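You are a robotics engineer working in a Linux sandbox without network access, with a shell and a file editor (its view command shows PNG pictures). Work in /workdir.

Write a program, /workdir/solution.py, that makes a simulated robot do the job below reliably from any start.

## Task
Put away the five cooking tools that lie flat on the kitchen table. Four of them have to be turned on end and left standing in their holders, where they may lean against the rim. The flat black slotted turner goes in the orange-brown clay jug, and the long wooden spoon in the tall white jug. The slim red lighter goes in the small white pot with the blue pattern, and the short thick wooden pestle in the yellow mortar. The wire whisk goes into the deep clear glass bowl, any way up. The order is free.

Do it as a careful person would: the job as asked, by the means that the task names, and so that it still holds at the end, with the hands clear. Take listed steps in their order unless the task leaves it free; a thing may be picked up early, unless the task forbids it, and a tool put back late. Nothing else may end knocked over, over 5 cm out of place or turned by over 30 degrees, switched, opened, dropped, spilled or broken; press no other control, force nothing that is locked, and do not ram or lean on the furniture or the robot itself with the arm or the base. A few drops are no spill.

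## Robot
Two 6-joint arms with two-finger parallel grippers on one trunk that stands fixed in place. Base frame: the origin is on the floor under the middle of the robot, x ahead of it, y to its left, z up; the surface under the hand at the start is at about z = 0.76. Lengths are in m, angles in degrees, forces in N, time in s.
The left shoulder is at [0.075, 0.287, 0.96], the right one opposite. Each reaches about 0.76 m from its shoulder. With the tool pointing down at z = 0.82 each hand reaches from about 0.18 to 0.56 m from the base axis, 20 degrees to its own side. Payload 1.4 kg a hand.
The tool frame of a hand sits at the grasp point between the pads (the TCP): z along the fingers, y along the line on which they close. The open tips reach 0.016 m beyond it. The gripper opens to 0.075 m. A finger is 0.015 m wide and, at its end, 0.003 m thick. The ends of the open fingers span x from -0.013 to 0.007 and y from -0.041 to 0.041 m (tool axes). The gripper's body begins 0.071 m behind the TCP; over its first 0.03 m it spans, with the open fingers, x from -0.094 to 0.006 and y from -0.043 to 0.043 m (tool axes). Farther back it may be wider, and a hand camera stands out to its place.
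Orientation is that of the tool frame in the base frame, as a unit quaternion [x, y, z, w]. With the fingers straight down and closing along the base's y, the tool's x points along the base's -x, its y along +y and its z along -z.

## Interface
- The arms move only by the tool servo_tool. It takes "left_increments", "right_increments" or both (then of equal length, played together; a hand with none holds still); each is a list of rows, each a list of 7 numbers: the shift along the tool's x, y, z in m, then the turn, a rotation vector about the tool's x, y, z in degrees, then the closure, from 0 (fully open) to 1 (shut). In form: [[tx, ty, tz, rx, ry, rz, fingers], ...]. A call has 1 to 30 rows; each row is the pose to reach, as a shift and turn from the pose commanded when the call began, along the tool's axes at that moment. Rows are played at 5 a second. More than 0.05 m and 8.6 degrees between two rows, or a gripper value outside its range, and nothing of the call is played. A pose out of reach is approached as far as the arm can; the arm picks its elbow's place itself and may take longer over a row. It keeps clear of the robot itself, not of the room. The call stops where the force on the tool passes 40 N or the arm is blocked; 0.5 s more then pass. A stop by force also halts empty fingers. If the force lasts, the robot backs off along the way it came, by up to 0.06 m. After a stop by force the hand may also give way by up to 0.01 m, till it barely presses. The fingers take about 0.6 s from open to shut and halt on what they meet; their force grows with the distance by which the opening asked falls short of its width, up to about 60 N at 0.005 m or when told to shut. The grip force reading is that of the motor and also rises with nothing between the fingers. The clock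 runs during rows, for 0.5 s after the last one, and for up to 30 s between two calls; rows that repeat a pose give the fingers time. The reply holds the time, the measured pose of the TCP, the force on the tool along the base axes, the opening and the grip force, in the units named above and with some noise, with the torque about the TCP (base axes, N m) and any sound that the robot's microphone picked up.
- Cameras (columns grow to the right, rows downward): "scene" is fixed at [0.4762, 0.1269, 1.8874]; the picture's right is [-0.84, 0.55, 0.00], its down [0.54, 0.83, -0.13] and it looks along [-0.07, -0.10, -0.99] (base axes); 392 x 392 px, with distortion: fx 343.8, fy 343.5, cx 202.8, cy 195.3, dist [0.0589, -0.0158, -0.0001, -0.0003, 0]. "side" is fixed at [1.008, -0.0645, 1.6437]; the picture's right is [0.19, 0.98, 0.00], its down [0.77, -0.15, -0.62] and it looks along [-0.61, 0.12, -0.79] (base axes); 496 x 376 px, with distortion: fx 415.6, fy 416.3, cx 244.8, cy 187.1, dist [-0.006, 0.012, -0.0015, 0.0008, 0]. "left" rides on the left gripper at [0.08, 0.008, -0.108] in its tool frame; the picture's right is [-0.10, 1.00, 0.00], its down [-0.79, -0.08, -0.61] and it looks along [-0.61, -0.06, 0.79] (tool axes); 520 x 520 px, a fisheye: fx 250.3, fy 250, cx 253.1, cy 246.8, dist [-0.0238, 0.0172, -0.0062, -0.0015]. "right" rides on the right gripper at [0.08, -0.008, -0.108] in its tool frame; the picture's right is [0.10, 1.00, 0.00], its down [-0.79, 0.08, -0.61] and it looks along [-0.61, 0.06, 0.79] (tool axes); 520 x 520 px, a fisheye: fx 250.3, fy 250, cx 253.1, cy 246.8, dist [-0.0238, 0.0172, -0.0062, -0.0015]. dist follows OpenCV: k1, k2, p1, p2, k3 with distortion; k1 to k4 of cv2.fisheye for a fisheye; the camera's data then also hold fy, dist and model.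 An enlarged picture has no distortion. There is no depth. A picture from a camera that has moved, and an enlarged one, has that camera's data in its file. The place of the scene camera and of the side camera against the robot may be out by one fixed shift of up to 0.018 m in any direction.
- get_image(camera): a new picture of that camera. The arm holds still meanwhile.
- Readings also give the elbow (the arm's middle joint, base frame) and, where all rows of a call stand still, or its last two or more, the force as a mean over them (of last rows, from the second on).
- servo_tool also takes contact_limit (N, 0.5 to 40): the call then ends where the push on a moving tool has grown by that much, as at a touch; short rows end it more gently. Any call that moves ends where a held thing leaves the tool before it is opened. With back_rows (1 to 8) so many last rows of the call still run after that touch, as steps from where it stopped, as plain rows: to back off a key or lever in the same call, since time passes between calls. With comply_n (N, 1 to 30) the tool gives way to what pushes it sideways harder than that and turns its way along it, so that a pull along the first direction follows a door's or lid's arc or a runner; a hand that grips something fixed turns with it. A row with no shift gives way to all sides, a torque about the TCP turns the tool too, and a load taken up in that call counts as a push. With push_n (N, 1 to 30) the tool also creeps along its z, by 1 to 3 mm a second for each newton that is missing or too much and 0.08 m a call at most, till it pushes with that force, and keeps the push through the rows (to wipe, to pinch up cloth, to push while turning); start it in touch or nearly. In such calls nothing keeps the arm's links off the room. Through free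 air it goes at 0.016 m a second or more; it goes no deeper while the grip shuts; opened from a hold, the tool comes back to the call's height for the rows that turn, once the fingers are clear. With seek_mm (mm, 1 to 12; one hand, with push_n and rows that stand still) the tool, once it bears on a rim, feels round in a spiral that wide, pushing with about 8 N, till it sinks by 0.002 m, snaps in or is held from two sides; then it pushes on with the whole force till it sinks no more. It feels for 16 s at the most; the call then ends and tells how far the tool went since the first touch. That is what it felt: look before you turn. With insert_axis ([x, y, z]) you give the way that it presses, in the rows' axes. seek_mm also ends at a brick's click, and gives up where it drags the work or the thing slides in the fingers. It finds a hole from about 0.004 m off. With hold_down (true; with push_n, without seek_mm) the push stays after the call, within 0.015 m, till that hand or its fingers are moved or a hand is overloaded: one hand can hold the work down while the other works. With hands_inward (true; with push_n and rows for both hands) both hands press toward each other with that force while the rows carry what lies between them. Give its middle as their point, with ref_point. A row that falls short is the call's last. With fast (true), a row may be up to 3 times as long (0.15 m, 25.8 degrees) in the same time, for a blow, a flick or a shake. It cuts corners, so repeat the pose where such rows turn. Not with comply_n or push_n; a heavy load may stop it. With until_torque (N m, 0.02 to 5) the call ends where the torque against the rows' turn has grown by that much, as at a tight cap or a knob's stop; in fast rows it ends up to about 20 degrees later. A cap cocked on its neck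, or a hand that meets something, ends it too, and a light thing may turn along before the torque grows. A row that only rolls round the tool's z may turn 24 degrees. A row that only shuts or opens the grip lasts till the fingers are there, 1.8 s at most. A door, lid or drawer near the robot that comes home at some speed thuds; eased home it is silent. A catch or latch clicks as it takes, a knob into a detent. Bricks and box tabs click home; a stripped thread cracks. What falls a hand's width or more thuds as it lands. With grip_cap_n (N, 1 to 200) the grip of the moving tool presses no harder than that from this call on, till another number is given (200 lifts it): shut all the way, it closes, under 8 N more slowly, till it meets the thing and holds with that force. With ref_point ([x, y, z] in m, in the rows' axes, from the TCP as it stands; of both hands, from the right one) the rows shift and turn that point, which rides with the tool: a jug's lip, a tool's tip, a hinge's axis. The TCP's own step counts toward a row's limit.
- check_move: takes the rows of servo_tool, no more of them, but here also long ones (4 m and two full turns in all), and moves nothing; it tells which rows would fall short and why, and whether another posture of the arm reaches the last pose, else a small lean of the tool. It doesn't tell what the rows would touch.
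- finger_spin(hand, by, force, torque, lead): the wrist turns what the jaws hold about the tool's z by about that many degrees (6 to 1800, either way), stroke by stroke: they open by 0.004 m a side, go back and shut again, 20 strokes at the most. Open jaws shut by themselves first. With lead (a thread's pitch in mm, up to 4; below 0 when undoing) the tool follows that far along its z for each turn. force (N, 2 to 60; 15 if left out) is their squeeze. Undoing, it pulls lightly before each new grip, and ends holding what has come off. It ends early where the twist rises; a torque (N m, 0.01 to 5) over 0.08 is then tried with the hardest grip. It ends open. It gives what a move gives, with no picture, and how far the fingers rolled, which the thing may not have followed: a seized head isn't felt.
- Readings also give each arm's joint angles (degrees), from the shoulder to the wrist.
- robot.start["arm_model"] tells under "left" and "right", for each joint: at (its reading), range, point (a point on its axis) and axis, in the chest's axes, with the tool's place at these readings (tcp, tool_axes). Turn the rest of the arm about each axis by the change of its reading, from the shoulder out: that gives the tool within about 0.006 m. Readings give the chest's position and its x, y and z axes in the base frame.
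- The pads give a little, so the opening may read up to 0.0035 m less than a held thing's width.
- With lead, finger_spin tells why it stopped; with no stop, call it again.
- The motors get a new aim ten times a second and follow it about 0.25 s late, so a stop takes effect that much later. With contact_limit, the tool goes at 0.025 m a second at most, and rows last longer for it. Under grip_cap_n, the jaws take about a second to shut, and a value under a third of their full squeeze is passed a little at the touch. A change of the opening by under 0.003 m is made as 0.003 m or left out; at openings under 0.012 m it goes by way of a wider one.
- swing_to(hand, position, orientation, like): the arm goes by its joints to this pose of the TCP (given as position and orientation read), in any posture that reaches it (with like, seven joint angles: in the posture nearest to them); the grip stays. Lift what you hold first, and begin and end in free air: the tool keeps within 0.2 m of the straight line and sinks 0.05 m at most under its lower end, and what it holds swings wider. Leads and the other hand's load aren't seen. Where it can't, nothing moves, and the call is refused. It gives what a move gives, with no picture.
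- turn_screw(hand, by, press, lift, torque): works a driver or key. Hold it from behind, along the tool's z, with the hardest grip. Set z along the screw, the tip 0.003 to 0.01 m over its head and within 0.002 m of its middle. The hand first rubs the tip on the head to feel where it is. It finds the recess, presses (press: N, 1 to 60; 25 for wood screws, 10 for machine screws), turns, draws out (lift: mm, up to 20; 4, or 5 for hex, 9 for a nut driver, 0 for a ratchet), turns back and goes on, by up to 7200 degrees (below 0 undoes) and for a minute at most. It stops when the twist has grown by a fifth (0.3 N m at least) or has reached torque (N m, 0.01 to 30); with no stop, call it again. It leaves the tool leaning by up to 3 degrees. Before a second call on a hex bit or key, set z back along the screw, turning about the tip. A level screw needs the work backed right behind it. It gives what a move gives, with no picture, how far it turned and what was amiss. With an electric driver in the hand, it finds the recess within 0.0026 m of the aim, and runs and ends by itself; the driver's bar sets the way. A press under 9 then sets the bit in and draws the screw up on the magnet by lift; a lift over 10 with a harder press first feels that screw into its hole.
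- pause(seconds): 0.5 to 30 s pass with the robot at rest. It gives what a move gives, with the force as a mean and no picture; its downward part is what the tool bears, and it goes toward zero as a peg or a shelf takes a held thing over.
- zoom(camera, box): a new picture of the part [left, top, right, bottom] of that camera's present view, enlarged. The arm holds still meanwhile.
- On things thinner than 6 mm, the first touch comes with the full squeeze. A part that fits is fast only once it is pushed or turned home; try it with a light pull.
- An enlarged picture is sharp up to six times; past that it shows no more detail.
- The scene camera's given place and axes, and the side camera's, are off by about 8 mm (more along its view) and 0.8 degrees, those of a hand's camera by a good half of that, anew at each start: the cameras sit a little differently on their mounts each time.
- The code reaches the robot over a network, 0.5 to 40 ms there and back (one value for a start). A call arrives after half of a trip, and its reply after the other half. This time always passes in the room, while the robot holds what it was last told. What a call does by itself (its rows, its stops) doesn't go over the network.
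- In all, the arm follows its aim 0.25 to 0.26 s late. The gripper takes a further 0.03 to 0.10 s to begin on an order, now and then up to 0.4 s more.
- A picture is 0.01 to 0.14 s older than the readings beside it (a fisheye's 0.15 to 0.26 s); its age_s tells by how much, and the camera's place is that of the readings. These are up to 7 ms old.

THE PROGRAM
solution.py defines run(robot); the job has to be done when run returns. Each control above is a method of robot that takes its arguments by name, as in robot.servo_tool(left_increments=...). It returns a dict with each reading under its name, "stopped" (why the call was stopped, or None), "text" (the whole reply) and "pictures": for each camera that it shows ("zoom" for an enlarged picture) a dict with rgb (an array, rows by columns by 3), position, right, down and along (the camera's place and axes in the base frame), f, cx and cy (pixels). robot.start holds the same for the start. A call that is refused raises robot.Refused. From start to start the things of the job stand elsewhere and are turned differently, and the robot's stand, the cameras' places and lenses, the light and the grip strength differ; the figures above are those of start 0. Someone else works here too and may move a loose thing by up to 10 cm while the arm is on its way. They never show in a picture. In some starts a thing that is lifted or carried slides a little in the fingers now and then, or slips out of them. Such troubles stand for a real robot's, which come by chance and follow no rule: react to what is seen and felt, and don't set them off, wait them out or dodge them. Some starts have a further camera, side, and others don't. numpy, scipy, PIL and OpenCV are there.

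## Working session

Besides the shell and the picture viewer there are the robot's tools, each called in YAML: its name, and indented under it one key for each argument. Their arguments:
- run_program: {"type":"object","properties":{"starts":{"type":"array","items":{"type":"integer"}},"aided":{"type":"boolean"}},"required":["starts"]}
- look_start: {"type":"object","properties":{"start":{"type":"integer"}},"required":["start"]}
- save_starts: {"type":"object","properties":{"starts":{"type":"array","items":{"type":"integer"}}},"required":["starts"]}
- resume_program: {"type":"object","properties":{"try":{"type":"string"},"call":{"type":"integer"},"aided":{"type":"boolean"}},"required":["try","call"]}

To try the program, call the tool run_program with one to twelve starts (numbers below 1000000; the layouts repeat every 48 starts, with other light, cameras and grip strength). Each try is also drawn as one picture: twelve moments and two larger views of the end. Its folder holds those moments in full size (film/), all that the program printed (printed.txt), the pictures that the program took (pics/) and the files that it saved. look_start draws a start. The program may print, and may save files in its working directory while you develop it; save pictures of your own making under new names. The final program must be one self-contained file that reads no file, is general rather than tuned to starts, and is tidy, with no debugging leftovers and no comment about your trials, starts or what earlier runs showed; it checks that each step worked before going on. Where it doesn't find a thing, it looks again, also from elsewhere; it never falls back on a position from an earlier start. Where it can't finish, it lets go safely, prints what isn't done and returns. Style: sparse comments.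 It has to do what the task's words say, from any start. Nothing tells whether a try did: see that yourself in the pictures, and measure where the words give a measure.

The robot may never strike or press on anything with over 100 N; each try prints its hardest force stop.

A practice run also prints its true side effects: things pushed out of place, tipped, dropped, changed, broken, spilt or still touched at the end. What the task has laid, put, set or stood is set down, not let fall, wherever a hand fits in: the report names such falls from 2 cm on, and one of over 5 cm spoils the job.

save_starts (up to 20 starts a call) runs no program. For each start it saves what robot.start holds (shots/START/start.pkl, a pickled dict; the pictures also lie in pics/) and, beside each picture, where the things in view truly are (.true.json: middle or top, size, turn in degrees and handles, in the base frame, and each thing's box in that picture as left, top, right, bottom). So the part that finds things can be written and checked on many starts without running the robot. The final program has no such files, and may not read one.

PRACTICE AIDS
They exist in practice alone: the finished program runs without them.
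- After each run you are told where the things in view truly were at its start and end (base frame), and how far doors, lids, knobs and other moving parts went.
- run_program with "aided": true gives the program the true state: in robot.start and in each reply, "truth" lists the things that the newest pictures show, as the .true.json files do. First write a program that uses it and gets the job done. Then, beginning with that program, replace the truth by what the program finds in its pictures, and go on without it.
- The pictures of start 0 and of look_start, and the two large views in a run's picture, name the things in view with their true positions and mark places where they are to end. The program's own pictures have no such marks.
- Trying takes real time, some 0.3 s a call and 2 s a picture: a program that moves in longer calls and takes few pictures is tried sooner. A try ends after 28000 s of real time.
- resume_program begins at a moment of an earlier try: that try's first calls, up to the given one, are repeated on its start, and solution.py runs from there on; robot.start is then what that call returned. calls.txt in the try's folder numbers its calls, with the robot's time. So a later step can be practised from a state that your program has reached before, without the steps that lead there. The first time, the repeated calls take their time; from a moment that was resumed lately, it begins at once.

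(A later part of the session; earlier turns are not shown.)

```bash
cd /workdir/dev; cat src/c_vision.py src/d_rig.py
```

```text
def sample(image, uv):
    flat = uv.reshape(-1, 2).astype(np.float32)
    grid = np.resize(flat, (len(flat) // 1024 + 1, 1024, 2))
    values = cv2.remap(image, grid, None, cv2.INTER_LINEAR).reshape(-1, *image.shape[2:])
    return values[:len(flat)].reshape(uv.shape[:-1] + image.shape[2:])


def doubled(normal):
    x, y = normal[..., 0], normal[..., 1]
    return np.stack([x * x - y * y, 2 * x * y], -1)


def edge_field(log, matt):
    """Edge strength, 0 to 1, times the cosine and sine of twice the angle of the normal. Matt: without highlights."""
    soft = cv2.GaussianBlur(log, (0, 0), 0.9)
    if matt:
        soft = 1.4 * np.log(np.maximum(np.exp(soft[..., 0]) - 0.5 * np.exp(soft[..., 2]) + 12, 25))
    gx, gy = (np.atleast_3d(cv2.Sobel(soft, cv2.CV_32F, *order)) / 8 for order in ((1, 0), (0, 1)))
    xx, yy, xy = (gx * gx).mean(2), (gy * gy).mean(2), (gx * gy).mean(2)
    size = np.sqrt(xx + yy) + 1e-6
    return np.stack([xx - yy, 2 * xy], -1) / (size * (cv2.dilate(size, np.ones((3, 3), np.uint8)) + 0.025))[..., None]


def blend(name, edge, colour_at):
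    share, weights = WOODEN[name]
    return (1 - share) * edge + share * np.tanh(sum(colour_at(tap) @ w for tap, w in zip(TAPS, np.float32(weights))))


def likeness(tint, name):
    usual, stray = np.float32(TINTS[name]).reshape(2, 2)
    return np.exp(-0.5 * (((tint[..., :2] - usual) / stray) ** 4).sum(-1))


class Lens:
    def __init__(self, picture):
        self.f = np.array([picture["f"], picture.get("fy", picture["f"])])
        self.c = np.array([picture["cx"], picture["cy"]])
        self.model, self.dist = picture.get("model"), picture.get("dist")
        self.size = np.array(picture["rgb"].shape[1::-1])
        rows = np.array([picture["right"], picture["down"], picture["along"]])
        self.given = pose(picture["position"], axes(rows[0], rows[2]))
        self.M = self.given

    @property
    def eye(self):
        return self.M[:3, 3]

    def project(self, points):
        q = (points - self.eye) @ self.M[:3, :3]
        r = np.hypot(q[..., 0], q[..., 1]) + 1e-9
        if self.model == "fisheye":
            t = np.minimum(np.arctan2(r, q[..., 2]), 1.3)
            t = t * np.polyval(np.r_[self.dist[::-1], 1], t * t)
        else:
            t = np.minimum(r / np.maximum(q[..., 2], 1e-3), 3)
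            if self.model == "radial":
                t = t * np.polyval([self.dist[1], self.dist[0], 1], np.minimum(t * t, 1.5))
        return self.c + self.f * q[..., :2] * (t / r)[..., None]

    def normals(self, points, tangents):
        uv = self.project(points)
        return uv, unit(self.project(points + 1e-4 * tangents) - uv)[..., ::-1] * [-1, 1]


class View(Lens):
    """A picture. place(view) gives its camera's pose from the unknowns; screens are balls that may hide things."""

    def __init__(self, picture, place, unknowns, doubt, screens=None):
        super().__init__(picture)
        self.log = np.log(picture["rgb"].astype(np.float32) + 25)
        self.soft = cv2.GaussianBlur(self.log, (0, 0), 0.7)
        chroma = -np.diff(self.soft, axis=2)
        table = (np.abs(chroma - (0.22, 0.55)) < (0.15, 0.3)).all(2)
        tint = np.dstack([chroma, self.soft[..., 1]])
        self.tint = tint - np.float32(np.median(tint[table], 0) if table.mean() > 0.05 else (0.25, 0.5, 5))
        self.valid = np.zeros(self.log.shape[:2], np.float32)
        self.valid[3:-3, 3:-3] = 1
        if self.model == "fisheye":
            v, u = np.indices(self.valid.shape)
            self.valid[np.hypot(u - self.c[0], v - self.c[1]) > 1.06 * self.f[0]] = 0
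        self.place, self.error, self.screens, self.fields = place, Unknown(doubt), screens, {}
        self.unknowns = unknowns + [self.error]
        self.update()

    def update(self):
        self.M = self.place(self)

    def field(self, wooden, blur):
        if wooden not in self.fields:
            self.fields[wooden] = edge_field(self.log, wooden) * self.valid[..., None]
        field = self.fields[wooden]
        return cv2.GaussianBlur(field, (0, 0), blur) * np.float32(np.sqrt(1 + blur * blur / 3)) if blur else field

    def shows(self, points, others=()):
        seen = sample(self.valid, self.project(points)) > 0.99
        if seen.any():
            if self.screens:
                seen &= ~behind(points, self.eye, *self.screens)
            for other in others:
                seen &= ~other.hides(points, self.eye)
        return seen

    def colours(self, points, others=()):
        return sample(self.tint, self.project(points))[self.shows(points, others)]


class Sight:
    """The part of a thing's outline that a picture can show."""

    def __init__(self, view, thing, things=()):
        points, tangents = thing.outline(view.eye)
        seen = view.shows(points, apart(thing, things))
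        self.view, self.points, self.tangents = view, points[seen], tangents[seen]
        self.name, self.faint = thing.name, thing.faint

    def agreement(self, M=np.eye(4), blur=0):
        """For each point, moved by M, how well an edge of the picture runs along its tangent: -1 to 1."""
        uv, normal = self.view.normals(carry(M, self.points), self.tangents @ np.swapaxes(M[..., :3, :3], -1, -2))
        value = dot(sample(self.view.field(self.faint, blur), uv), doubled(normal))
        if not self.faint:
            return value
        across = normal * self.view.f[0] / np.linalg.norm(self.points - self.view.eye, axis=1)[:, None]
        return blend(self.name, value, lambda tap: sample(self.view.soft, uv + tap * across))

    def edges(self, reach):
        """Pixels from each point to the likeliest edge across it, a weight, and pixels per metre of shift."""
        view = self.view
        uv, normal = view.normals(self.points, self.tangents)
        gain = np.stack([dot(view.project(self.points + e) - uv, normal) for e in 1e-5 * np.eye(3)], -1) / 1e-5
        steps = np.arange(-np.ceil(reach) - 1, np.ceil(reach) + 1.1, 0.5)
        line = uv[:, None] + steps[:, None] * normal[:, None]
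        along = normal[:, None, ::-1] * [1, -1]
        colour = sum(sample(view.soft, line + k * along) for k in (-1.5, 0, 1.5)) / 3
        size = np.sqrt((np.gradient(colour, 0.5, axis=1) ** 2).mean(2)) * (sample(view.valid, line) > 0.99)
        left, mid, right = size[:, :-2], size[:, 1:-1], size[:, 2:]
        peak = (mid >= left) & (mid > right) & (np.minimum(left, right) > 0)
        merit = peak * mid / (mid + 0.03) * np.exp(-(steps[1:-1] / reach) ** 2)
        best = np.arange(len(uv)), merit.argmax(1)
        bow = np.minimum(left[best] + right[best] - 2 * mid[best], -1e-9)
        offset = steps[1:-1][best[1]] + 0.25 * np.clip((left[best] - right[best]) / bow, -2, 2)
        return offset, merit[best] ** 2 / (1 + (2 * offset / reach) ** 2), gain


def match(thing, views, things=()):
    """How well the worse half of a thing's outline agrees with the pictures, and how many points they show."""
    sights = [Sight(view, thing, things) for view in views]
    values = np.concatenate([sight.agreement() for sight in sights])
    half = np.concatenate([sight.tangents @ thing.M[:3, 0] > 0 for sight in sights])
    return min(values[part].sum() / (part.sum() + 12) for part in (half, ~half)), len(values)


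def resemblance(thing, views, things=()):
    """How much a thing's place in the pictures looks like it, by outline and colour."""
    others = apart(thing, things)
    colours = np.concatenate([view.colours(thing.skin(), others) for view in views])
    score = match(thing, views, things)[0] * min(1, 0.3 + likeness(colours, thing.name).sum() / (len(colours) + 1))
    if thing.name in ("pot", "white jug"):
        wall = np.concatenate([view.colours(thing.flank(view.eye), others) for view in views])
        patterned = 0.05 * len(wall) + 2 < (wall[:, 1] < -0.7).sum() < 0.6 * len(wall)
        score *= 1 if patterned == (thing.name == "pot") else 0.6
    return score


def climb(sights, motion, sigma, count=1000, blurs=(3, 2, 1, 0.6)):
    """Random search for the x whose motion(x) lays the sights on edges."""
    random = np.random.default_rng(0)
    best = np.zeros((1, len(sigma)))
    for k, blur in enumerate(blurs):
        x = best[random.integers(len(best), size=count)] + random.normal(size=(count, len(sigma))) * sigma * 0.35 ** k
        x = np.r_[best, x]
        M = motion(x)
        score = sum(sight.agreement(M, blur).sum(1) for sight in sights if len(sight.points))
        best = x[np.argsort(0.15 * ((x / (sigma + 1e-9)) ** 2).sum(1) - score)[:max(1, 24 >> 2 * k)]]
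    return best[0]


def fit(views, things, free, unknowns=(), reaches=(4, 3, 2, 2, 1.5)):
    """Adjusts the things in free (name: spread) and the unknowns till outlines lie on edges."""
    shifts = {name: Unknown(sigma) for name, sigma in free.items()}
    start = {thing.name: thing.M for thing in things if thing.name in free}
    unknowns = list(unknowns) + list(shifts.values())
    ends = np.cumsum([0] + [len(u.x) for u in unknowns])
    column = dict(zip(unknowns, ends))

    def placed(thing):
        return start[thing.name] @ step(shifts[thing.name].x, thing.centre)

    def jacobian(place, own):
        J, back = np.zeros((6, ends[-1])), inverse(place())
        for u in own:
            for k in range(len(u.x) if u in column else 0):
                u.x[k] += 1e-5
                J[:, column[u] + k] = twist_of(place() @ back) / 1e-5
                u.x[k] -= 1e-5
        return J

    for reach in reaches:
        for view in views:
            view.update()
        firm = np.concatenate([u.sigma ** -2 / (1 + ((u.x / u.sigma) ** 2).sum() / 20) for u in unknowns])
        H, g = np.diag(firm), -firm * np.concatenate([u.x for u in unknowns])
        moves = {t.name: jacobian(lambda: placed(t), [shifts[t.name]]) if t.name in free else 0 for t in things}
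        for view in views:
            camera = jacobian(lambda: view.place(view), view.unknowns)
            for thing in things if camera.any() else [thing for thing in things if thing.name in free]:
                sight = Sight(view, thing, things)
                if len(sight.points) > 5 and not thing.faint:
                    offset, weight, gain = sight.edges(reach)
                    weight = weight / (3 + dot(gain, gain) * 0.002 ** 2)
                    rows = np.c_[np.cross(sight.points, gain), gain] @ (moves[thing.name] - camera)
                    H += rows.T @ (weight[:, None] * rows)
                    g += rows.T @ (weight * offset)
        change = np.linalg.solve(H, g)
        for u in unknowns:
            u.x += change[column[u]:column[u] + len(u.x)]
        for thing in things:
            if thing.name in free:
                thing.M = placed(thing)
    for view in views:
        view.update()


class Map:
    """The pictures laid out on a level plane at some height above the table."""
    CELL, BINS, MARGIN = 0.0016, 24, 115
    AREA = ((0.14, -0.62), (0.92, 0.62))

    def __init__(self, views, name, things=()):
        self.name, self.things = name, things
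        height = VESSELS[name][-1, 0] if name in VESSELS else TOOLS[name][:, 3].mean()
        x, y = (np.arange(low, high, self.CELL) for low, high in zip(*self.AREA))
        self.points = np.stack(np.broadcast_arrays(x[None], y[:, None], TABLE + height), -1)
        size, grid = self.points.shape[1::-1], self.points[2::5, 2::5]
        coarse = grid.reshape(-1, 3)
        free = np.all([thing.gap(coarse) > 0.006 for thing in footing(things) if not thing.faint], 0)
        field, log, total = np.zeros((3,) + self.points.shape, np.float32)
        for view in views:
            way = view.eye - coarse
            detail = np.clip(view.f[0] * self.CELL * way[:, 2] / dot(way, way), 0, 0.7) ** 2
            weight = free * detail * np.clip(4 * unit(way)[:, 2] - 2.4, 0, 1) * view.shows(coarse, things)
            uv = np.float32(view.project(self.points))
            valid, near, warped = (cv2.remap(image, uv, None, cv2.INTER_LINEAR)
                                   for image in (view.valid, likeness(view.tint, name), view.log))
            weight = cv2.resize(np.float32(weight).reshape(grid.shape[:2]), size) * cv2.erode(valid, np.ones((9, 9)))
            gate = weight * (0.2 + 0.8 * cv2.dilate(near, np.ones((5, 5))))
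            field[..., :2] += gate[..., None] * edge_field(warped, name in WOODEN)
            log += weight[..., None] * warped
            total += weight[..., None]
        field, log = (cv2.GaussianBlur(image / (total + 1e-3), (0, 0), 1.1) for image in (field, log))
        known = cv2.erode(np.float32(total[..., 0] > 0.02), np.ones((9, 9)))
        self.layers = []
        for way in np.float32(level(np.arange(self.BINS) * 2 * np.pi / self.BINS)[:, :2]):
            layer = field[..., :2] @ doubled(way)
            if name in WOODEN:
                layer = known * blend(name, layer, lambda tap: cv2.warpAffine(log, np.c_[np.eye(2), -way * tap / self.CELL], size))
            self.layers.append(np.pad(layer, self.MARGIN))

    def response(self, points, tangents):
        cells = np.round(points[:, :2] / self.CELL).astype(int) + self.MARGIN
        bins = np.round(np.arctan2(-tangents[:, 0], tangents[:, 1]) * self.BINS / (2 * np.pi)).astype(int) % self.BINS
        rows, columns = self.points.shape[:2]
        total = np.zeros((rows, columns), np.float32)
        for (j, i), k in zip(cells, bins):
            total += self.layers[k][i:i + rows, j:j + columns]
        return total / len(cells)

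    def peaks(self, model, points, tangents, count):
        half = tangents @ model.M[:3, 0] > 0
        response = np.minimum(*(self.response(points[part], tangents[part]) for part in (half, ~half)))
        rows, columns = np.nonzero((response >= cv2.dilate(response, np.ones((15, 15), np.uint8))) & (response > 0.03))
        return [(response[rows[k], columns[k]], model.moved(pose(np.r_[self.points[rows[k], columns[k], :2], TABLE]) @ model.M))
                for k in np.argsort(-response[rows, columns])[:count]]

    def candidates(self, count, table):
        found, kept = [], []
        if self.name in VESSELS:
            model, out = Vessel(self.name, pose()), level(np.linspace(0, 2 * np.pi, 96, endpoint=False))
            found = self.peaks(model, model.rim * out, np.cross(UP, out), 3 * count)
        else:
            tool = Tool(self.name, pose())
            for yaw in np.linspace(0, 2 * np.pi, int(tool.length * 330), endpoint=False):
                model = tool.moved(pose(R=turn(yaw * UP)) @ pose(-tool.centre * [1, 1, 0]))
                found += self.peaks(model, *(part[::2] for part in model.outline(10 * UP)), 6)
        for _, thing in sorted(found, key=lambda pair: -pair[0]):
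            new = all(np.linalg.norm(thing.middle - t.middle) > 0.015 or dot(thing.M[:3, 0], t.M[:3, 0]) < 0.9 for t in kept)
            if new and len(kept) < count and table.inset(thing.middle) > -0.02 and overlap(thing, footing(self.things)) < 0.45:
                kept.append(thing)
        return kept


class Table:
    """The table top, as far as the pictures show it."""
    CELL, CORNER = 0.005, (0.1, -0.7)

    def __init__(self, views):
        x, y = (low + self.CELL * np.arange(count) for low, count in zip(self.CORNER, (180, 280)))
        points = np.stack(np.broadcast_arrays(x[None], y[:, None], TABLE), -1)
        votes = np.zeros(points.shape[:2])
        for view in views:
            uv = view.project(points)
            tint = sample(view.tint, uv)
            wood = ((tint > (-0.1, -0.22, -0.55)) & (tint < (0.12, 0.3, 0.6))).all(2)
            votes += (sample(view.valid, uv) > 0.99) * (unit(view.eye - points)[..., 2] > 0.5) * (wood - 0.55)
        wood = cv2.morphologyEx(np.uint8(votes > 0), cv2.MORPH_OPEN, np.ones((4, 4)))
        _, labels, stats, _ = cv2.connectedComponentsWithStats(wood, connectivity=4)
        top = labels == 1 + stats[1:, cv2.CC_STAT_AREA].argmax()
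        sides = ConvexHull(points[top][:, :2]).equations
        self.sides = sides[(sides[:, 0] < -0.9) | (sides[:, 1] > 0.9)]
        self.room = cv2.distanceTransform(np.uint8(top), cv2.DIST_L2, 3) * self.CELL

    def bare(self, points):
        """How far the points are from where the pictures show anything but the table top."""
        return sample(self.room, (points[..., :2] - self.CORNER) / self.CELL)

    def inset(self, points):
        """How far the points are within the near and the left edge."""
        return -(points[..., :2] @ self.sides[:, :2].T + self.sides[:, 2]).max(-1, initial=-1)


class Trouble(Exception):
    """A step didn't work."""


class Stopped(Trouble):
    """A move ended early."""


def hand_balls(width):
    fingers = [FINGER_BALLS * [1, side, 1, 1] + [0, side * width / 2, 0, 0] for side in (1, -1)]
    balls = np.concatenate(fingers + [PALM_BALLS])
    return balls[:, :3], balls[:, 3]


class Fingers:
    """The open fingers, as a landmark for their own camera."""
    name, faint = "fingers", False

    def outline(self, eye):
        return joined([segments([spaced(edge * [1, side, 1], 0.002)]) for edge in FINGER_EDGES for side in (1, -1)])


class Arm:
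    """One arm: what its readings are off by, the load (a tool in the hand's frame), and its moves."""

    def __init__(self, rig, name):
        start = rig.robot.start
        self.rig, self.name = rig, name
        self.chain = Chain(start["arm_model"][name], np.array(start["chest position"]))
        self.offsets, self.shift = Unknown([1, 2, 3, 5, 3, 3]), Unknown([0.004] * 3)
        self.seat = Unknown(spread(0.45, 0.7))
        self.mount = inverse(self.reading) @ Lens(start["pictures"][name]).given
        self.bias, self.width, self.load = pose(), OPEN, None

    def read(self, what):
        return self.rig.reply[f"{self.name}_{what}"]

    @property
    def reading(self):
        return pose(self.read("position"), Rot.from_quat(self.read("orientation")).as_matrix())

    @property
    def q(self):
        return self.chain.inverse(self.reading)[0]

    @property
    def M(self):
        return self.forward(self.q) @ self.bias

    def forward(self, q):
        """Where the tool truly is when the joints read q."""
        return self.chain.forward(q + self.offsets.x)[0] @ pose(self.shift.x)

    def inverse(self, M):
        """What the joints read when the tool is at M, and how many degrees they keep from their limits."""
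        q, fold = self.chain.inverse(M @ pose(-self.shift.x))
        q = q - self.offsets.x
        low, high = self.chain.limits.T
        return q, np.minimum(np.minimum(q - low, high - q).min(-1), (np.minimum(fold, fold - self.offsets.x[2]) - 15) / 2)

    def link_balls(self, q):
        points = self.chain.forward(q + self.offsets.x)[1]
        return np.einsum("bj,...jk->...bk", LINK_BALLS[:, :-1], points), LINK_BALLS[:, -1]

    def balls(self):
        centres, radii = hand_balls(self.read("opening"))
        return joined([self.link_balls(self.q), (carry(self.M, centres), radii)])

    def play(self, poses, **options):
        """Sends poses, in the terms of the readings. They count from the reading, which makes up for the sag."""
        last = self.reading
        for k in range(0, len(poses), 30):
            steps, last = inverse(last) @ poses[k:k + 30], poses[k:k + 30][-1]
            rows = np.c_[steps[:, :3, 3], Rot.from_matrix(steps[:, :3, :3]).as_rotvec(degrees=True),
                         np.full(len(steps), 1 - self.width / OPEN)]
            self.rig.reply = self.rig.robot.servo_tool(**{self.name + "_increments": rows.tolist()}, **options)
            if self.rig.reply["stopped"]:
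                raise Stopped(f"the {self.name} arm stopped: {self.rig.reply['stopped']}")

    def set_fingers(self, width):
        self.width = min(width, OPEN)
        self.play(np.array([self.reading] * 3))

    def follow(self, path):
        """Moves the joints through the postures of path, with a soft start and end."""
        q = spaced(np.array([self.q, *path]), 0.2, 6)
        poses = self.chain.forward(q)[0]
        change = inverse(poses[:-1]) @ poses[1:]
        effort = np.maximum.reduce([np.linalg.norm(change[:, :3, 3], axis=1) / 0.05,
                                    Rot.from_matrix(change[:, :3, :3]).magnitude() / np.radians(8.6),
                                    np.abs(np.diff(q, axis=0)).max(1) / 9])
        done = np.r_[0, np.cumsum(effort)] / (0.6 if self.load else 0.8)
        count = int(done[-1]) + 1
        at = np.r_[np.arange(0.5, count), count] / count
        self.bias = pose()
        self.play(poses[np.minimum(np.searchsorted(done, at * done[-1]), len(poses) - 1)])
        if np.abs(self.q - q[-1]).max() > 6:
            raise Trouble(f"the {self.name} arm fell short")

    def line(self, M, speed=0.08, **options):
        """Moves the tool straight to M."""
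        goal = self.chain.forward(self.inverse(M @ inverse(self.bias))[0])[0]
        twist = twist_of(inverse(self.reading) @ goal)
        count = int(max(np.linalg.norm(twist[3:]) * 5 / speed, np.degrees(np.linalg.norm(twist[:3])) / 3)) + 1
        self.play(self.reading @ step(np.arange(1, count + 1)[:, None] / count * twist), **options)

    def off(self, M):
        """How far the tool is from M."""
        return np.linalg.norm(self.M[:3, 3] - M[:3, 3])


class Rig:
    """The robot with its cameras."""

    def __init__(self, robot):
        self.robot, self.reply = robot, robot.start
        self.arms = [Arm(self, name) for name in ("left", "right")]
        self.fixed = {name: (Lens(picture), Unknown(spread(0.7, 12)))
                      for name, picture in robot.start["pictures"].items() if name in ("scene", "side")}

    def other(self, arm):
        return self.arms[arm is self.arms[0]]

    def zoom(self, camera, point, size):
        lens, error = self.fixed[camera]
        half = min(size / 2 * lens.f[0] / np.linalg.norm(point - lens.eye), lens.size.min() / 2 - 1)
        centre = np.clip(lens.project(np.asarray(point)), half, lens.size - half)
        picture = self.robot.zoom(camera=camera, box=np.r_[centre - half, centre + half].tolist())["pictures"]["zoom"]
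        view = View(picture, lambda view: view.given @ step(error.x), [error], spread(0, 0),
                    joined(arm.balls() for arm in self.arms))
        view.camera = camera
        return view

    def overview(self):
        spots = [("scene", (x, y, TABLE), 0.5) for x in (0.39, 0.71) for y in (-0.34, 0.02, 0.38)]
        spots += [("side", (0.52, y, TABLE + 0.04), 0.65) for y in (-0.2, 0.2) if "side" in self.fixed]
        return [self.zoom(*spot) for spot in spots]

    def hand_view(self, arm):
        self.reply = self.robot.pause(seconds=0.5)
        q = arm.q
        picture = self.robot.get_image(camera=arm.name)["pictures"][arm.name]
        upper = tuple(part[:len(UPPER_BALLS)] for part in arm.link_balls(q))
        view = View(picture, lambda view: arm.forward(q) @ step(arm.seat.x) @ step(view.error.x) @ arm.mount,
                    [arm.offsets, arm.shift, arm.seat], spread(0.25, 2), joined([upper, self.other(arm).balls()]))
        view.arm, view.unmasked = arm, view.valid.copy()
        finger = FINGER_HULL + [0, arm.read("opening") / 2, 0]
        for hull in (finger, finger * [1, -1, 1], np.r_[PALM_HULL, PALM_HULL * [1, -1, 1]]):
            corners = cv2.convexHull(np.int32(view.project(carry(arm.forward(q), hull))))
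            cv2.fillConvexPoly(view.valid, corners, 0)
            cv2.polylines(view.valid, [corners], True, 0, 9)
        return view

    def seat_camera(self, arm, views):
        """Finds where the arm's camera sits against the open fingers."""
        shift, copies = Unknown(spread(0, 5)), [copy.copy(view) for view in views]
        for view in copies:
            view.place, view.unknowns = lambda _: step(shift.x) @ arm.mount, [shift]
            view.valid, view.screens, view.fields = view.unmasked, None, {}
            view.update()
        shift.x = -climb([Sight(view, Fingers()) for view in copies], step, shift.sigma)
        fit(copies, [Fingers()], {}, [shift], (3, 2, 2))
        arm.mount = step(shift.x) @ arm.mount
```

```bash
cd /workdir/dev; cat src/e_survey.py src/f_plan.py
```

```text
LANDMARKS = ("mortar", "clay jug", "turner", "lighter", "whisk")
SEARCH_ORDER = ("mortar", "clay jug", "white jug", "pot", "bowl", "turner", "lighter", "whisk", "spoon", "pestle")


def turn_handle(jug, views, things):
    """Turns a jug about its axis to where something of its colour stands out from it."""
    def score(M):
        points, total = carry(M, jug.handle), 0
        for view in views:
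            beyond = points + 0.3 * unit(points - view.eye)
            clear = ~np.any([thing.hides(beyond, view.eye) for thing in things if thing.name in VESSELS], 0)
            total += (likeness(view.colours(points[clear], things), jug.name) - 0.4).sum() if clear.any() else 0
        return total

    jug.M = max(jug.M @ pose(R=turn(np.radians(np.arange(0, 360, 5))[:, None] * UP)), key=score)


def settle(thing, views, things, sigma, count=120):
    """Moves a thing, within sigma, to where the pictures show it."""
    M, sights = thing.M, [Sight(view, thing, things) for view in views]
    x = climb(sights, lambda x: M @ step(x, thing.centre) @ inverse(M), sigma, count, (1.5, 1, 0))
    thing.M = M @ step(x, thing.centre)
    if not thing.faint:
        fit(views, apart(thing, things) + [thing], {thing.name: sigma}, reaches=(3, 2))


def find(name, views, things, table, count=6):
    """The likeliest places of a thing, each with its score, the best first."""
    things = [thing for thing in things if thing.name != name]
    found = Map(views, name, things).candidates(count, table)
    for thing in found:
        settle(thing, views, things, thing.slack)
    return sorted(((resemblance(thing, views, things), thing) for thing in found), key=lambda pair: -pair[0])


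def register(view, things, sigma, blurs):
    """Searches for the error of a hand camera's view that lays the things' outlines on edges."""
    view.error.x[:] = 0
    view.update()
    tool = view.M @ inverse(view.arm.mount)
    pivot = view.arm.mount[:3, 3]
    sights = [Sight(view, thing, things) for thing in things]
    x = climb(sights, lambda x: tool @ inverse(step(x, pivot)) @ inverse(tool), sigma, 1200, blurs)
    view.error.x = twist_of(step(x, pivot))
    view.update()


def register_fixed(views, things):
    """Searches for the error of a fixed camera that lays the things' outlines on the edges in its views."""
    pivot = np.mean([thing.middle for thing in things], 0)
    sights = [Sight(view, thing, things) for view in views for thing in things]
    x = climb(sights, lambda x: step(x, pivot), spread(0.8, 20), 1500, (9, 5, 2.5, 1))
    views[0].unknowns[0].x = twist_of(inverse(views[0].given) @ inverse(step(x, pivot)) @ views[0].M)
    for view in views:
        view.update()


def calibrate(rig, views, things):
    unknowns = [error for _, error in rig.fixed.values()] + [view.error for view in views]
    unknowns += [u for arm in rig.arms for u in (arm.offsets, arm.shift, arm.seat)]
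    fit(views, things, {thing.name: thing.slack * [1, 1, 1, 2, 2, 1] for thing in things}, unknowns, (5, 4, 3, 3, 2, 2))


# For each tool, in the order of work: its holder, the height of that holder's floor, and the stations where it may
# be gripped to shift it (mm).
HOLDERS = {"pestle": ("mortar", 14, (75, 95, 115)), "whisk": ("bowl", 9, (105, 85, 60)),
           "lighter": ("pot", 5, (55, 35, 75, 18, 105)), "spoon": ("white jug", 5, (170, 140, 195, 100)),
           "turner": ("clay jug", 5, (105, 80, 150, 190))}
# A way to stand a tool: the station of its foot, how far that is from the holder's axis and above the floor (mm),
# the leans in degrees and the stations where it may be gripped (the best first), and a cost.
Stand = namedtuple("Stand", "foot out up leans stations cost")
STANDS = {
    "pestle": [Stand(0, 0, 4, (22, 8), (130, 115, 145), 0), Stand(170, 0, 4, (20, 8), (55, 40), 5)],
    "spoon": [Stand(0, -5, 1, (7,), (185, 172, 198), 0), Stand(299, 0, 1, (5,), (110, 90, 70), 4)],
    "turner": [Stand(0, -4, 2, (10,), (195, 205), 0), Stand(327, 0, 4, (4,), (100, 80, 60), 5)],
    "lighter": [Stand(0, -3, 2, (9,), (112, 118), 0), Stand(132, -3, 1, (9,), (20, 14), 0.7)],
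    "whisk": [Stand(0, -45, 14, (62,), (105, 90), 0), Stand(289, -50, 25, (62,), (70, 90, 50), 3)],
}
# With a stand, the tool goes into its holder. Without, it is first shifted on the table by the motion in shift.
Plan = namedtuple("Plan", "cost arm grip stand shift", defaults=(None,) * 4)
FINGER_TIPS = metres([(5, 0, 16), (-10.5, 0, 16), (-14, 0, 12), (-25, 0, -1)])
HOVER, SPARE, DETOUR = 0.06, 0.024, 3


def shortfall(value, wanted):
    return np.clip(1 - value / wanted, 0, None) ** 2


def raised(M, height):
    return pose(np.multiply.outer(height, UP)) @ M


def grips_at(stations, rolls=(0, -8, 8, -16, 16)):
    """Grips as rows: station, tilt along the tool, roll about it, which way round, and rank of the station."""
    k, tilt, roll, facing = combinations(np.arange(len(stations)), np.arange(-40, 41, 10), rolls, (1, -1))
    return np.c_[metres(stations)[k], np.radians(tilt), np.radians(roll), facing, k]


def grip_poses(tool, grips):
    """Poses of the hand in these grips on a lying tool, with the fingertips clear of the table, and their costs."""
    s, tilt, roll, facing, rank = np.atleast_2d(grips).T
    along = unit(tool.M[:3, 0] * [1, 1, 0])
    down = np.sin(roll)[:, None] * np.cross(UP, along) - np.cos(roll)[:, None] * UP
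    cos, sin = np.cos(tilt)[:, None], np.sin(tilt)[:, None]
    M = pose(carry(tool.M, tool.axis_at(s)), axes(facing[:, None] * (cos * along - sin * down), cos * down + sin * along))
    width, slope = tool.width_at(s), np.abs(np.sin(roll))
    lowest = carry(M, FINGER_TIPS)[..., 2].min(1) - (width + SPARE) / 2 * slope - TABLE
    rise = np.maximum(0.0015 - lowest, 0)
    bite = M[:, 2, 3] - TABLE - (lowest + rise + (width + SPARE / 2) * slope)
    M[:, :3, 3] -= (rise / np.cos(roll))[:, None] * down
    cost = 0.3 * rank + (tilt / 0.6) ** 2 + (roll / 0.25) ** 2 + 4 * shortfall(bite, 0.005)
    centres, radii = hand_balls(width.min())
    rest = centres[:, 2] < -0.008
    return M, np.where((tool.distance(carry(M, centres[rest])) - radii[rest]).min(1) > -0.002, cost, np.inf)


class Planner:
    """Grips, placings and paths for one arm among the things."""

    def __init__(self, arm, things, table):
        self.arm, self.things, self.table, self.other = arm, things, table, arm.rig.other(arm).balls()

    def distance(self, centres, radii, things):
        x, z = centres[..., 0], centres[..., 2]
        base, far = np.maximum(x - 0.15, z - 0.91), np.maximum(0.88 - x, z - 1.02)
        distances = [base, far, ball_distance(centres, *self.other) - 0.015] + [thing.distance(centres) for thing in things]
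        return (np.min(distances, 0) - radii).min(-1)

    def clearance(self, q, width, load=None, ignore=None, gripping=False):
        """For each posture, how far the arm and its load keep from everything."""
        M = self.arm.forward(q)
        own, radii = hand_balls(width)
        links, thick = self.arm.link_balls(q)
        hand = carry(M, own)
        things = [thing for thing in self.things if thing.name != ignore]
        least = [self.distance(hand, radii, things), self.distance(links[:, 4:], thick[4:], things) - 0.002,
                 1.5 * (hand[..., 2] - TABLE - radii)[:, own[:, 2] < (-0.04 if gripping else 1)].min(1)]
        if load:
            centres, sizes = (part[::2] for part in load.balls())
            centres = carry(M, centres)
            inner = np.linalg.norm(centres[:, :, None] - links[:, None], axis=-1) - thick - sizes[:, None]
            least += [self.distance(centres, sizes, things), (centres[..., 2] - TABLE - sizes).min(1), inner.min((1, 2))]
        return np.min(least, 0)

    def rate(self, cost, stages, width, ignore, gripping=False):
        """Adds the cost of going straight through stages of poses: infinite where the arm can't or would touch."""
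        margin = np.min([self.arm.inverse(M)[1] for M in stages], 0)
        total, able = np.full(len(margin), np.inf), np.nonzero((margin > 2) & (cost < np.inf))[0]
        if len(able):
            room = np.min([self.clearance(self.arm.inverse(M[able])[0], width, None, ignore, gripping) for M in stages], 0)
            total[able] = np.where(room > 0.003, 3 * shortfall(margin[able], 12) + 8 * shortfall(room, 0.026), np.inf)
        return cost + total

    def rate_grips(self, tool, grips, shifts=np.eye(4)):
        M, cost = grip_poses(tool, grips)
        width = tool.width_at(np.atleast_2d(grips)[:, 0]).max() + SPARE
        return self.rate(cost, [raised(shifts @ M, h) for h in (0, HOVER / 2, HOVER)], width, tool.name, True)

    def placings(self, tool, holder, stand):
        """Poses of the tool as it is let go in its holder, how far above these it enters, and their costs."""
        k, way, roll = combinations(np.arange(len(stand.leans)), *(np.radians(np.arange(0, 360, gap)) for gap in (45, 15)))
        lean = np.radians(stand.leans)[k][:, None]
        x = np.sin(lean) * level(way) + np.cos(lean) * UP
        at = holder.M[:3, 3] + (stand.out * level(way) + (HOLDERS[tool.name][1] + stand.up) * UP) / 1000
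        end = pose(tool.axis_at(stand.foot / 1000), turn(np.pi * UP * (stand.foot > 0)))
        T = pose(at, axes(x, UP) @ turn(roll[:, None] * [1, 0, 0])) @ inverse(end)
        centres, radii = (part[::2] for part in tool.own_balls())
        room = self.distance(carry(T, centres), radii, apart(holder, apart(tool, self.things)))
        cost = np.where(room > 0.01, stand.cost + 0.5 * k + 3 * shortfall(room, 0.04), np.inf)
        return T, holder.middle[2] + 0.025 - at[0, 2], cost

    def rate_placings(self, load, placings):
        T, depth, cost = placings
        M = T @ inverse(load.M)
        return self.rate(cost, [M, raised(M, depth / 2), raised(M, depth), M @ pose(-0.04 * UP)], 0.045, load.name)

    def holds(self, tool, holder, stand, grips, cost):
        """Yields the index and the whole cost of grips that beat all before them, with the placing counted in."""
        placings, best = self.placings(tool, holder, stand), np.inf
        for k in np.argsort(cost)[:70]:
            if cost[k] + stand.cost >= best:
                return
            load = tool.moved(inverse(grip_poses(tool, grips[k])[0][0]) @ tool.M)
            whole = cost[k] + self.rate_placings(load, placings).min()
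            if whole < best:
                best = whole
                yield k, whole

    def direct_plans(self, tool, holder):
        for stand in STANDS[tool.name]:
            grips = grips_at(stand.stations)
            for k, cost in self.holds(tool, holder, stand, grips, self.rate_grips(tool, grips)):
                yield Plan(cost, self.arm, grips[k], stand)

    def shifts(self, tool):
        """Motions that bring a lying tool to a free place on the table, and their costs."""
        x, y, yaw = combinations(np.arange(0.26, 0.68, 0.03), np.arange(-0.54, 0.5, 0.03), np.radians(np.arange(0, 360, 30)))
        shifts = pose(np.c_[x, y, 0 * x], turn(yaw[:, None] * UP)) @ pose(-tool.middle * [1, 1, 0])
        points = carry(shifts, tool.skin()[np.r_[0:30:5, 29]])
        inset = self.table.inset(points).min(1)
        gap = np.min([thing.gap(points) for thing in footing(apart(tool, self.things))], 0).min(1)
        free = (inset > 0.035) & (gap > 0.035) & ((self.table.bare(points) > 0.025) | (tool.gap(points) < 0.03)).all(1)
        cost = 2 * shortfall(inset, 0.1) + shortfall(gap, 0.08) + 2 * np.hypot(x - tool.middle[0], y - tool.middle[1])
        return shifts[free], cost[free]

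    def rate_onward(self, tool, holder, shifts):
        """The cost of putting the tool away after each of the shifts."""
        least = np.full(len(shifts), np.inf)
        for stand in STANDS[tool.name]:
            grips = grips_at(stand.stations, (0,))
            own = grip_poses(tool, grips)[1]
            for k, whole in list(self.holds(tool, holder, stand, grips, own))[-2:]:
                least = np.minimum(least, whole - own[k] + self.rate_grips(tool, grips[k], shifts))
        return least

    def shift_plans(self, tool, shifts, cost):
        grips = grips_at(HOLDERS[tool.name][2])
        first = self.rate_grips(tool, grips)
        for facing in (1, -1):
            for k in np.argsort(np.where(grips[:, 3] == facing, first, np.inf))[:3]:
                if first[k] < np.inf:
                    whole = DETOUR + first[k] + cost + self.rate_grips(tool, grips[k], shifts) - grip_poses(tool, grips[k])[1]
                    yield Plan(whole.min(), self.arm, grips[k], None, shifts[whole.argmin()])

    def route(self, goal, width):
        """A smooth path of postures to goal that keeps clear of things, with a load low and over the table."""
        arm, start, load = self.arm, self.arm.q, self.arm.load
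        low, high = arm.chain.limits.T + [(4, 4, 34, 4, 4, 4), (-4,) * 6]
        t = np.linspace(0, 1, 36)[:, None]
        k = np.arange(5)
        weights = np.array([1, 4, 6, 4, 1]) * t ** k * (1 - t) ** (4 - k)
        straight = start + k[:, None] / 4 * (goal - start)

        def judge(knots):
            q = weights @ knots
            room = self.clearance(q.reshape(-1, 6), width, load).reshape(q.shape[:2])
            least = np.minimum(room[0, 0] + 0.002 * np.arange(len(t)), room[0, -1] + 0.002 * np.arange(len(t))[::-1])
            tight = np.maximum(np.minimum(least - 0.004, 0.012) - room, 0).sum(1)
            cost = np.linalg.norm(np.diff(q, axis=1), axis=2).sum(1) / 100 + 20 * shortfall(room, 0.045).mean(1) + 300 * tight
            if load:
                middle = carry(arm.forward(q), load.middle[None])[..., 0, :]
                cost += (8 * middle[..., 2] + 30 * np.maximum(0.06 - self.table.inset(middle), 0)).mean(1)
            return cost, tight, room

        _, _, room = judge(straight[None])
        if room.min() > 0.045 and not load:
            return weights @ straight
        random = np.random.default_rng(0)
        best = np.array([straight] * 6)
        best[1:, 1:4] = arm.inverse(raised(arm.forward(straight[1:4]), np.linspace(0.05, 0.3, 5)[:, None]))[0]
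        for size in (25, 18, 12, 8, 5, 3):
            knots = np.r_[best, best[random.integers(len(best), size=50)]]
            knots[len(best):, 1:4] += size * random.normal(size=(50, 3, 6)) * (random.random((50, 3, 6)) < 0.5)
            knots[:, 1:4] = np.clip(knots[:, 1:4], low, high)
            cost, tight, _ = judge(knots)
            best = knots[np.argsort(cost)[:5]]
        if tight[cost.argmin()] > 0.01:
            raise Trouble(f"the {arm.name} arm has no free way")
        return weights @ best[0]


def plan_for(tool, holder, planners):
    """The cheapest way to put a tool away, or to shift it first to where that is easier."""
    def cheapest(plans):
        return min(plans, key=lambda plan: plan.cost, default=Plan(np.inf))

    best = cheapest(plan for planner in planners for plan in planner.direct_plans(tool, holder))
    if best.cost > DETOUR + 1.5:
        shifts, cost = planners[0].shifts(tool)
        cost = cost + np.min([planner.rate_onward(tool, holder, shifts) for planner in planners], 0)
        good = np.argsort(cost)[:200]
        if len(good):
            best = cheapest([best] + [plan for planner in planners for plan in planner.shift_plans(tool, shifts[good], cost[good])])
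    return best
```

```bash
cd /workdir/dev; cat src/g_job.py devtail.py rp.py cat.py
```

```text
# The least score at which a thing counts as seen.
SEEN = {"pestle": 0.12, "spoon": 0.2, "turner": 0.3, "lighter": 0.3, "whisk": 0.2, "mortar": 0.14, "pot": 0.17,
        "white jug": 0.2, "clay jug": 0.2, "bowl": 0.2, "cup": 0.2}


class Job:
    def __init__(self, robot):
        self.rig, self.known, self.scores, self.cups, self.table = Rig(robot), {}, {}, [], None

    @property
    def things(self):
        return list(self.known.values())

    def planner(self, arm):
        return Planner(arm, self.things + self.cups, self.table)

    def travel(self, arm, q):
        arm.follow(self.planner(arm).route(q, max(arm.width, 0.03)))

    def park(self):
        for arm in self.rig.arms:
            if np.abs(arm.q - PARK).max() > 5:
                self.travel(arm, PARK)

    def tour(self, postures):
        """Pictures of the table from both hands."""
        views = []
        for arm in self.rig.arms:
            arm.set_fingers(OPEN)
            for q in postures[self.planner(arm).clearance(postures, OPEN) > 0.03]:
                self.travel(arm, q)
                views.append(self.rig.hand_view(arm))
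            self.park()
        return views

    def search(self, name, views):
        """Looks for a thing anywhere on the table, and tells whether it is there."""
        for score, thing in find(name, views, self.things, self.table)[:1]:
            note("search", name, score, thing)
            if score > SEEN[name]:
                self.known[name] = thing
                if name in HANDLES:
                    turn_handle(thing, views, self.things)
                return True
        return False

    def survey(self):
        rig = self.rig
        for arm in rig.arms:
            arm.follow([PARK])
        fixed = rig.overview()
        above = [view for view in fixed if view.camera == "scene"]
        self.table = Table(above)
        for name in LANDMARKS:
            self.search(name, above)
        hands = self.tour(SURVEY)
        for arm in rig.arms:
            rig.seat_camera(arm, [view for view in hands if view.arm is arm][:4])
        for sigma, blurs in ((spread(4, 12), (6, 4, 2, 1)), (spread(1, 4), (3, 1.5, 1))):
            for view in hands:
                register(view, self.things, sigma, blurs)
            calibrate(rig, above + hands, self.things)
        if "side" in rig.fixed:
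            register_fixed(fixed[len(above):], self.things)
            calibrate(rig, fixed + hands, self.things)
        self.table = Table(above)
        for name in SEARCH_ORDER:
            self.search(name, fixed + hands)
        calibrate(rig, fixed + hands, self.things)
        self.cups = [cup for score, cup in find("cup", fixed + hands, self.things, self.table, 4) if score > SEEN["cup"]]
        self.scores = {thing.name: match(thing, fixed, self.things)[0] for thing in self.things}
        note("survey", self.scores, [arm.offsets.x for arm in rig.arms], [cup.middle for cup in self.cups])
        snapshot(self, "survey", fixed)

    def review(self):
        """Looks at the table with the arms out of the way, and searches for whatever has left its place."""
        self.park()
        fixed = self.rig.overview()
        lost = [name for name in SEARCH_ORDER if name not in self.known
                or match(self.known[name], fixed, self.things)[0] < 0.7 * self.scores.get(name, 0)]
        note("review", lost, {t.name: match(t, fixed, self.things)[0] for t in self.things})
        if lost:
            hands = self.tour(SURVEY[1::2])
            for name in lost:
                self.known.pop(name, None)
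            for view in hands:
                self.align(view)
            for name in lost:
                self.search(name, fixed + hands)
        self.scores = {thing.name: match(thing, fixed, self.things)[0] for thing in self.things}

    def align(self, view):
        register(view, self.things, spread(0.8, 4), (3, 1.5, 1))
        view.error.sigma = spread(0.6, 4)
        fit([view], self.things, {}, [view.error], (3, 2, 2))

    def look(self, arm, spot=None):
        """Pictures from the hand and, of a spot, from the fixed cameras. They tell where the hand truly is."""
        view = self.rig.hand_view(arm)
        if arm.load:
            view.screens = joined([view.screens, arm.load.moved(arm.M @ arm.load.M).balls()])
        self.align(view)
        arm.bias = step(view.error.x)
        note("bias", arm.name, view.error.x * np.r_[[57.3] * 3, [1000] * 3])
        view.screens = tuple(part[:len(part) - len(arm.load.balls()[1])] for part in view.screens) if arm.load else view.screens
        return [view] + [self.rig.zoom(camera, spot, 0.45) for camera in self.rig.fixed if spot is not None]

    def track(self, name, views, anew):
        """Brings a thing's place up to date, and tells by how much it has changed."""
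        thing = self.known[name]
        before = thing.skin()
        settle(thing, views, self.things, thing.slack)
        score = resemblance(thing, views, self.things)
        others = find(name, views, self.things, self.table, 3) if anew else []
        note("track", name, score, [s for s, _ in others], thing)
        if others and others[0][0] > max(1.3 * score, SEEN[name]):
            score, thing = others[0]
            self.known[name] = thing
        snapshot(self, "track " + name, views)
        if score < 0.6 * SEEN[name]:
            raise Trouble(f"the {name} isn't where it was")
        return np.linalg.norm(thing.skin().mean(0) - before.mean(0))

    def gauge(self, arm, views):
        """Measures how the load lies in the hand."""
        tool = arm.load.moved(arm.M @ arm.load.M)
        tool.centre = inverse(arm.load.M)[:3, 3]
        settle(tool, views, self.things, spread((5, 5, 1.5), (10, 1, 3)), 500)
        score = match(tool, views, self.things)
        change = twist_of(inverse(arm.M @ arm.load.M @ pose(tool.centre)) @ tool.M @ pose(tool.centre))
        note("gauge", score, change * np.r_[[57.3] * 3, [1000] * 3], tool)
        snapshot(self, "gauge " + tool.name, views, [tool])
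        arm.load = tool.moved(inverse(arm.M) @ tool.M)

    def pick(self, arm, name, grip):
        def target(height):
            return raised(grip_poses(self.known[name], grip)[0][0], height)

        width = self.known[name].width_at(grip[0])
        arm.set_fingers(width + SPARE)
        self.travel(arm, arm.inverse(target(HOVER))[0])
        if self.track(name, self.look(arm, self.known[name].middle), True) > 0.015:
            raise Trouble(f"the {name} has been moved")
        arm.line(target(HOVER - 0.005))
        arm.line(target(0.018))
        if self.track(name, self.look(arm), False) > 0.015:
            raise Trouble(f"the {name} has been moved")
        arm.line(target(0.006), 0.04)
        arm.line(target(0), 0.03)
        note("at grip", (arm.M[:3, 3] - target(0)[:3, 3]) * 1000)
        arm.set_fingers(0)
        note("shut", width, arm.read("opening"))
        tool = self.known[name]
        if abs(arm.read("opening") + 0.001 - width) > 0.006:
            arm.set_fingers(width + SPARE)
            arm.line(raised(arm.M, HOVER))
            raise Trouble(f"the fingers missed the {name}")
        own = inverse(arm.M) @ tool.M
        at = tool.axis_at(grip[0])
        arm.load = tool.moved(pose(carry(own, at[None])[0] * [1, 0, 1], axes(own[:3, 0] * [1, 0, 1], -UP)) @ pose(-at))
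        del self.known[name]
        arm.line(raised(arm.M, HOVER))
        self.gauge(arm, self.look(arm, arm.M[:3, 3]))

    def let_go(self, arm, back):
        tool = arm.load.moved(arm.M @ arm.load.M)
        self.known[tool.name], arm.load = tool, None
        self.scores.pop(tool.name, None)
        gap = arm.read("opening")
        for spare in (0.005, SPARE):
            arm.set_fingers(gap + spare)
        arm.line(back, 0.05)

    def lay(self, arm, M):
        """Lays the load down on the table in the pose M."""
        name = arm.load.name
        self.travel(arm, arm.inverse(raised(M @ inverse(arm.load.M), HOVER))[0])
        self.gauge(arm, self.look(arm))
        for height in (0.012, 0):
            arm.line(raised(M @ inverse(arm.load.M), height), 0.05)
        self.let_go(arm, raised(arm.M, HOVER))
        self.track(name, self.look(arm, self.known[name].middle), True)

    def stand(self, arm, stand):
        """Stands the load in its holder."""
        name = arm.load.name
        holder = HOLDERS[name][0]
        for _ in range(4):
            planner = self.planner(arm)
            T, depth, _ = placings = planner.placings(arm.load, self.known[holder], stand)
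            cost = planner.rate_placings(arm.load, placings)
            note("placing", cost.min())
            if cost.min() == np.inf:
                raise Trouble(f"the {name} can't be brought into the {holder} as it is held")
            within = pose(-self.known[holder].middle) @ T[cost.argmin()]

            def target(height):
                return raised(pose(self.known[holder].middle) @ within @ inverse(arm.load.M), height)

            self.travel(arm, arm.inverse(target(depth))[0])
            views = self.look(arm, self.known[holder].middle)
            self.gauge(arm, views)
            if self.track(holder, views, True) < 0.02:
                break
        else:
            raise Trouble(f"the {holder} doesn't keep its place")
        arm.line(target(depth - 0.005))
        arm.line(target(depth / 2))
        arm.line(target(0.02))
        self.gauge(arm, self.look(arm))
        arm.line(target(0.008), 0.04)
        arm.line(target(0), 0.03)
        note("at floor", (arm.M[:3, 3] - target(0)[:3, 3]) * 1000)
        snapshot(self, "floor", self.look(arm, self.known[holder].middle), [arm.load.moved(arm.M @ arm.load.M)])
        self.let_go(arm, arm.M @ pose(-0.05 * UP))
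        views = self.look(arm, self.known[holder].middle)
        tool = self.known[name]
        tool.centre = tool.axis_at(stand.foot / 1000)
        for sigma in (spread((15, 10, 10), (3, 10, 10)), spread(3, 3)):
            settle(tool, views, self.things, sigma, 1000)
        note("standing", match(tool, views, self.things), tool)
        snapshot(self, "standing " + name, views)

    def put_away(self, name):
        for _ in range(3):
            tool = self.known[name]
            plan = plan_for(tool, self.known[HOLDERS[name][0]], [self.planner(arm) for arm in self.rig.arms])
            note("plan", name, plan.cost, plan.arm and plan.arm.name, plan.grip, plan.stand)
            if plan.cost == np.inf:
                raise Trouble(f"no grip on the {name} is free")
            self.pick(plan.arm, name, plan.grip)
            if plan.stand:
                return self.stand(plan.arm, plan.stand)
            self.lay(plan.arm, plan.shift @ tool.M)
            self.park()


def run(robot):
    job = Job(robot)
    job.survey()
    for name in HOLDERS:
        try:
            job.put_away(name)
        except Trouble as trouble:
            print(trouble)
            for arm in job.rig.arms:
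                if arm.load:
                    return
        job.park()
        fixed = job.rig.overview()
        note("review", {t.name: match(t, fixed, job.things)[0] for t in job.things})


import pickle, time, traceback, os
np.set_printoptions(precision=3, suppress=True, linewidth=220)
DEV = dict(log=[], truth={}, n=0, t0=time.process_time(), out='.')
TRUE_NAMES = {'wooden spoon': 'spoon', 'glass bowl': 'bowl', 'blue and white pot': 'pot', 'milk jug': 'white jug'}


def fmt(a):
    if isinstance(a, Thing):
        t = DEV['truth'].get(a.name)
        o = f"[{a.name} mid {a.middle} x {a.M[:3, 0]}"
        if t and a.name in TOOLS: o += f" err {((a.middle - t['centre']) * 1000).round().astype(int)} true yaw {t['yaw']} tilt {t['tilt']}"
        return o + "]"
    if isinstance(a, dict): return ' '.join(f'{k[:5]}={fmt(v)}' for k, v in a.items())
    if isinstance(a, (list, tuple)): return '(' + ' '.join(fmt(v) for v in a) + ')'
    if isinstance(a, (float, np.floating)): return f'{a:.3f}'
    if isinstance(a, np.ndarray) and np.abs(a).max(initial=0) > 3: return str(a.round(1))
    return str(a)


def note(*args):
    print(f"#{len(DEV['log'])} c{time.process_time() - DEV['t0']:.0f}", *[fmt(a) for a in args], flush=True)


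def snapshot(job, tag, views, extra=()):
    ims = []
    things = job.things + list(extra)
    for v in views[:8]:
        im = np.clip(np.exp(v.log) - 25, 0, 255).astype(np.uint8)
        k = 640 / im.shape[0]
        im = cv2.resize(im, None, fx=k, fy=k, interpolation=cv2.INTER_CUBIC)
        for t in things + job.cups:
            for u in v.project(Sight(v, t, things).points):
                cv2.circle(im, tuple(int(x) for x in np.round((u + 0.5) * k - 0.5)), 1, (0, 255, 0) if t not in extra else (0, 255, 255), -1)
        ims.append(im)
    cv2.imwrite(f"{DEV['out']}/s{len(DEV['log']):03d}_{tag.replace(' ', '_')}.jpg", np.hstack(ims)[..., ::-1])


class Recorder:
    def __init__(self, robot):
        self.robot, self.start, self.Refused = robot, robot.start, robot.Refused
        self.see(self.start)

    def see(self, out):
        for t in out.get('truth') or []:
            if 'centre' in t: DEV['truth'][TRUE_NAMES.get(t['name'], t['name'])] = t

    def __getattr__(self, name):
        def call(**k):
            out = getattr(self.robot, name)(**k)
            DEV['log'].append((name, '', k, out))
            self.see(out)
            if out.get('stopped'): note('STOPPED', out['stopped'])
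            return out
        return call


plain_run = run


def run(robot):
    recorder = Recorder(robot)
    try:
        plain_run(recorder)
    except Exception:
        print(traceback.format_exc())
    finally:
        note('end')
        if DEV['out'] == '.':
            pickle.dump((recorder.start, DEV['log']), open('log.pkl', 'wb'))
exec(open('/workdir/dev/dv.py').read())
exec(open('/workdir/dev/devtail.py').read().split('plain_run = run')[0])
import os
class Done(Exception): pass
class Play:
    """returns the logged replies in order"""
    class Refused(Exception): pass
    def __init__(s,run,stop=10**9): s.start,s.log=runlog(run); s.k=0; s.stop=stop
    def __getattr__(s,name):
        def call(**k):
            if s.k>=min(len(s.log),s.stop): raise Done()
            n,t,kw,o=s.log[s.k]
            assert n==name,(s.k,n,name)
            s.k+=1; return o
        return call
def restore(run):
    DEV['out']='/tmp/'+run
    st=pickle.load(open(DEV['out']+'/state.pkl','rb')); P=Play(run); job=Job(Recorder(P))
    job.known={n:(Tool if n in TOOLS else Vessel)(n,M) for n,M in st['known'].items()}; job.cups=[Vessel('cup',M) for M in st['cups']]
    for k,x in st['fixed'].items(): job.rig.fixed[k][1].x=x
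    for a,x in zip(job.rig.arms,st['arms']): a.offsets.x,a.shift.x,a.seat.x,a.mount=x
    job.table=Table.__new__(Table); job.table.__dict__.update(st['table']); job.scores=st['scores']
    seek(job,P,st['k']); return job,P
def seek(job,P,k):
    """the next call is number k+1"""
    P.k=k; DEV['log']=P.log[:k]
    for n,t,kw,o in P.log[:k]:
        if 'left_position' in o: job.rig.reply=o
        job.rig.robot.see(o)
def survey_views(job,P):
    F=[];H=[]; k0=P.k
    for k,(n,t,kw,o) in enumerate(P.log[:k0]):
        if n=='zoom': seek(job,P,k); F.append(job.rig.zoom(kw['camera'],np.array([.5,0,.8]),.5))
        if n=='pause' and P.log[k+1][0]=='get_image': seek(job,P,k); H.append(job.rig.hand_view(job.rig.arms[P.log[k+1][2]['camera']=='right']))
    seek(job,P,k0); return F,H
import sys,cv2,glob,numpy as np
from common import grid
run=sys.argv[1]; ims=[]
for k in sys.argv[2:]:
    k,_,sel=k.partition(':')
    f=sorted(glob.glob(f'/workdir/runs/{run}/s{k}*.jpg') if not run.startswith('/') else glob.glob(f'{run}/s{k}*.jpg'))[0]; im=cv2.imread(f)
    parts=[]; x=0
    while x<im.shape[1]:
        w=640 if (im.shape[1]-x)%844 else 844
        parts.append(im[:,x:x+w]); x+=w
    for j,p in enumerate(parts):
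        if not sel or str(j) in sel:
            p=p[:,(p.shape[1]-640)//2:][:,:640].copy(); cv2.putText(p,f.split('/')[-1][:-4],(5,20),0,0.6,(255,255,255),2); ims.append(p)
G=grid(ims,min(3,len(ims)) if len(ims)!=4 else 2)
if len(ims)>6: G=cv2.resize(G,None,fx=0.8,fy=0.8,interpolation=cv2.INTER_AREA)
cv2.imwrite('/workdir/view/c.png',G)
```

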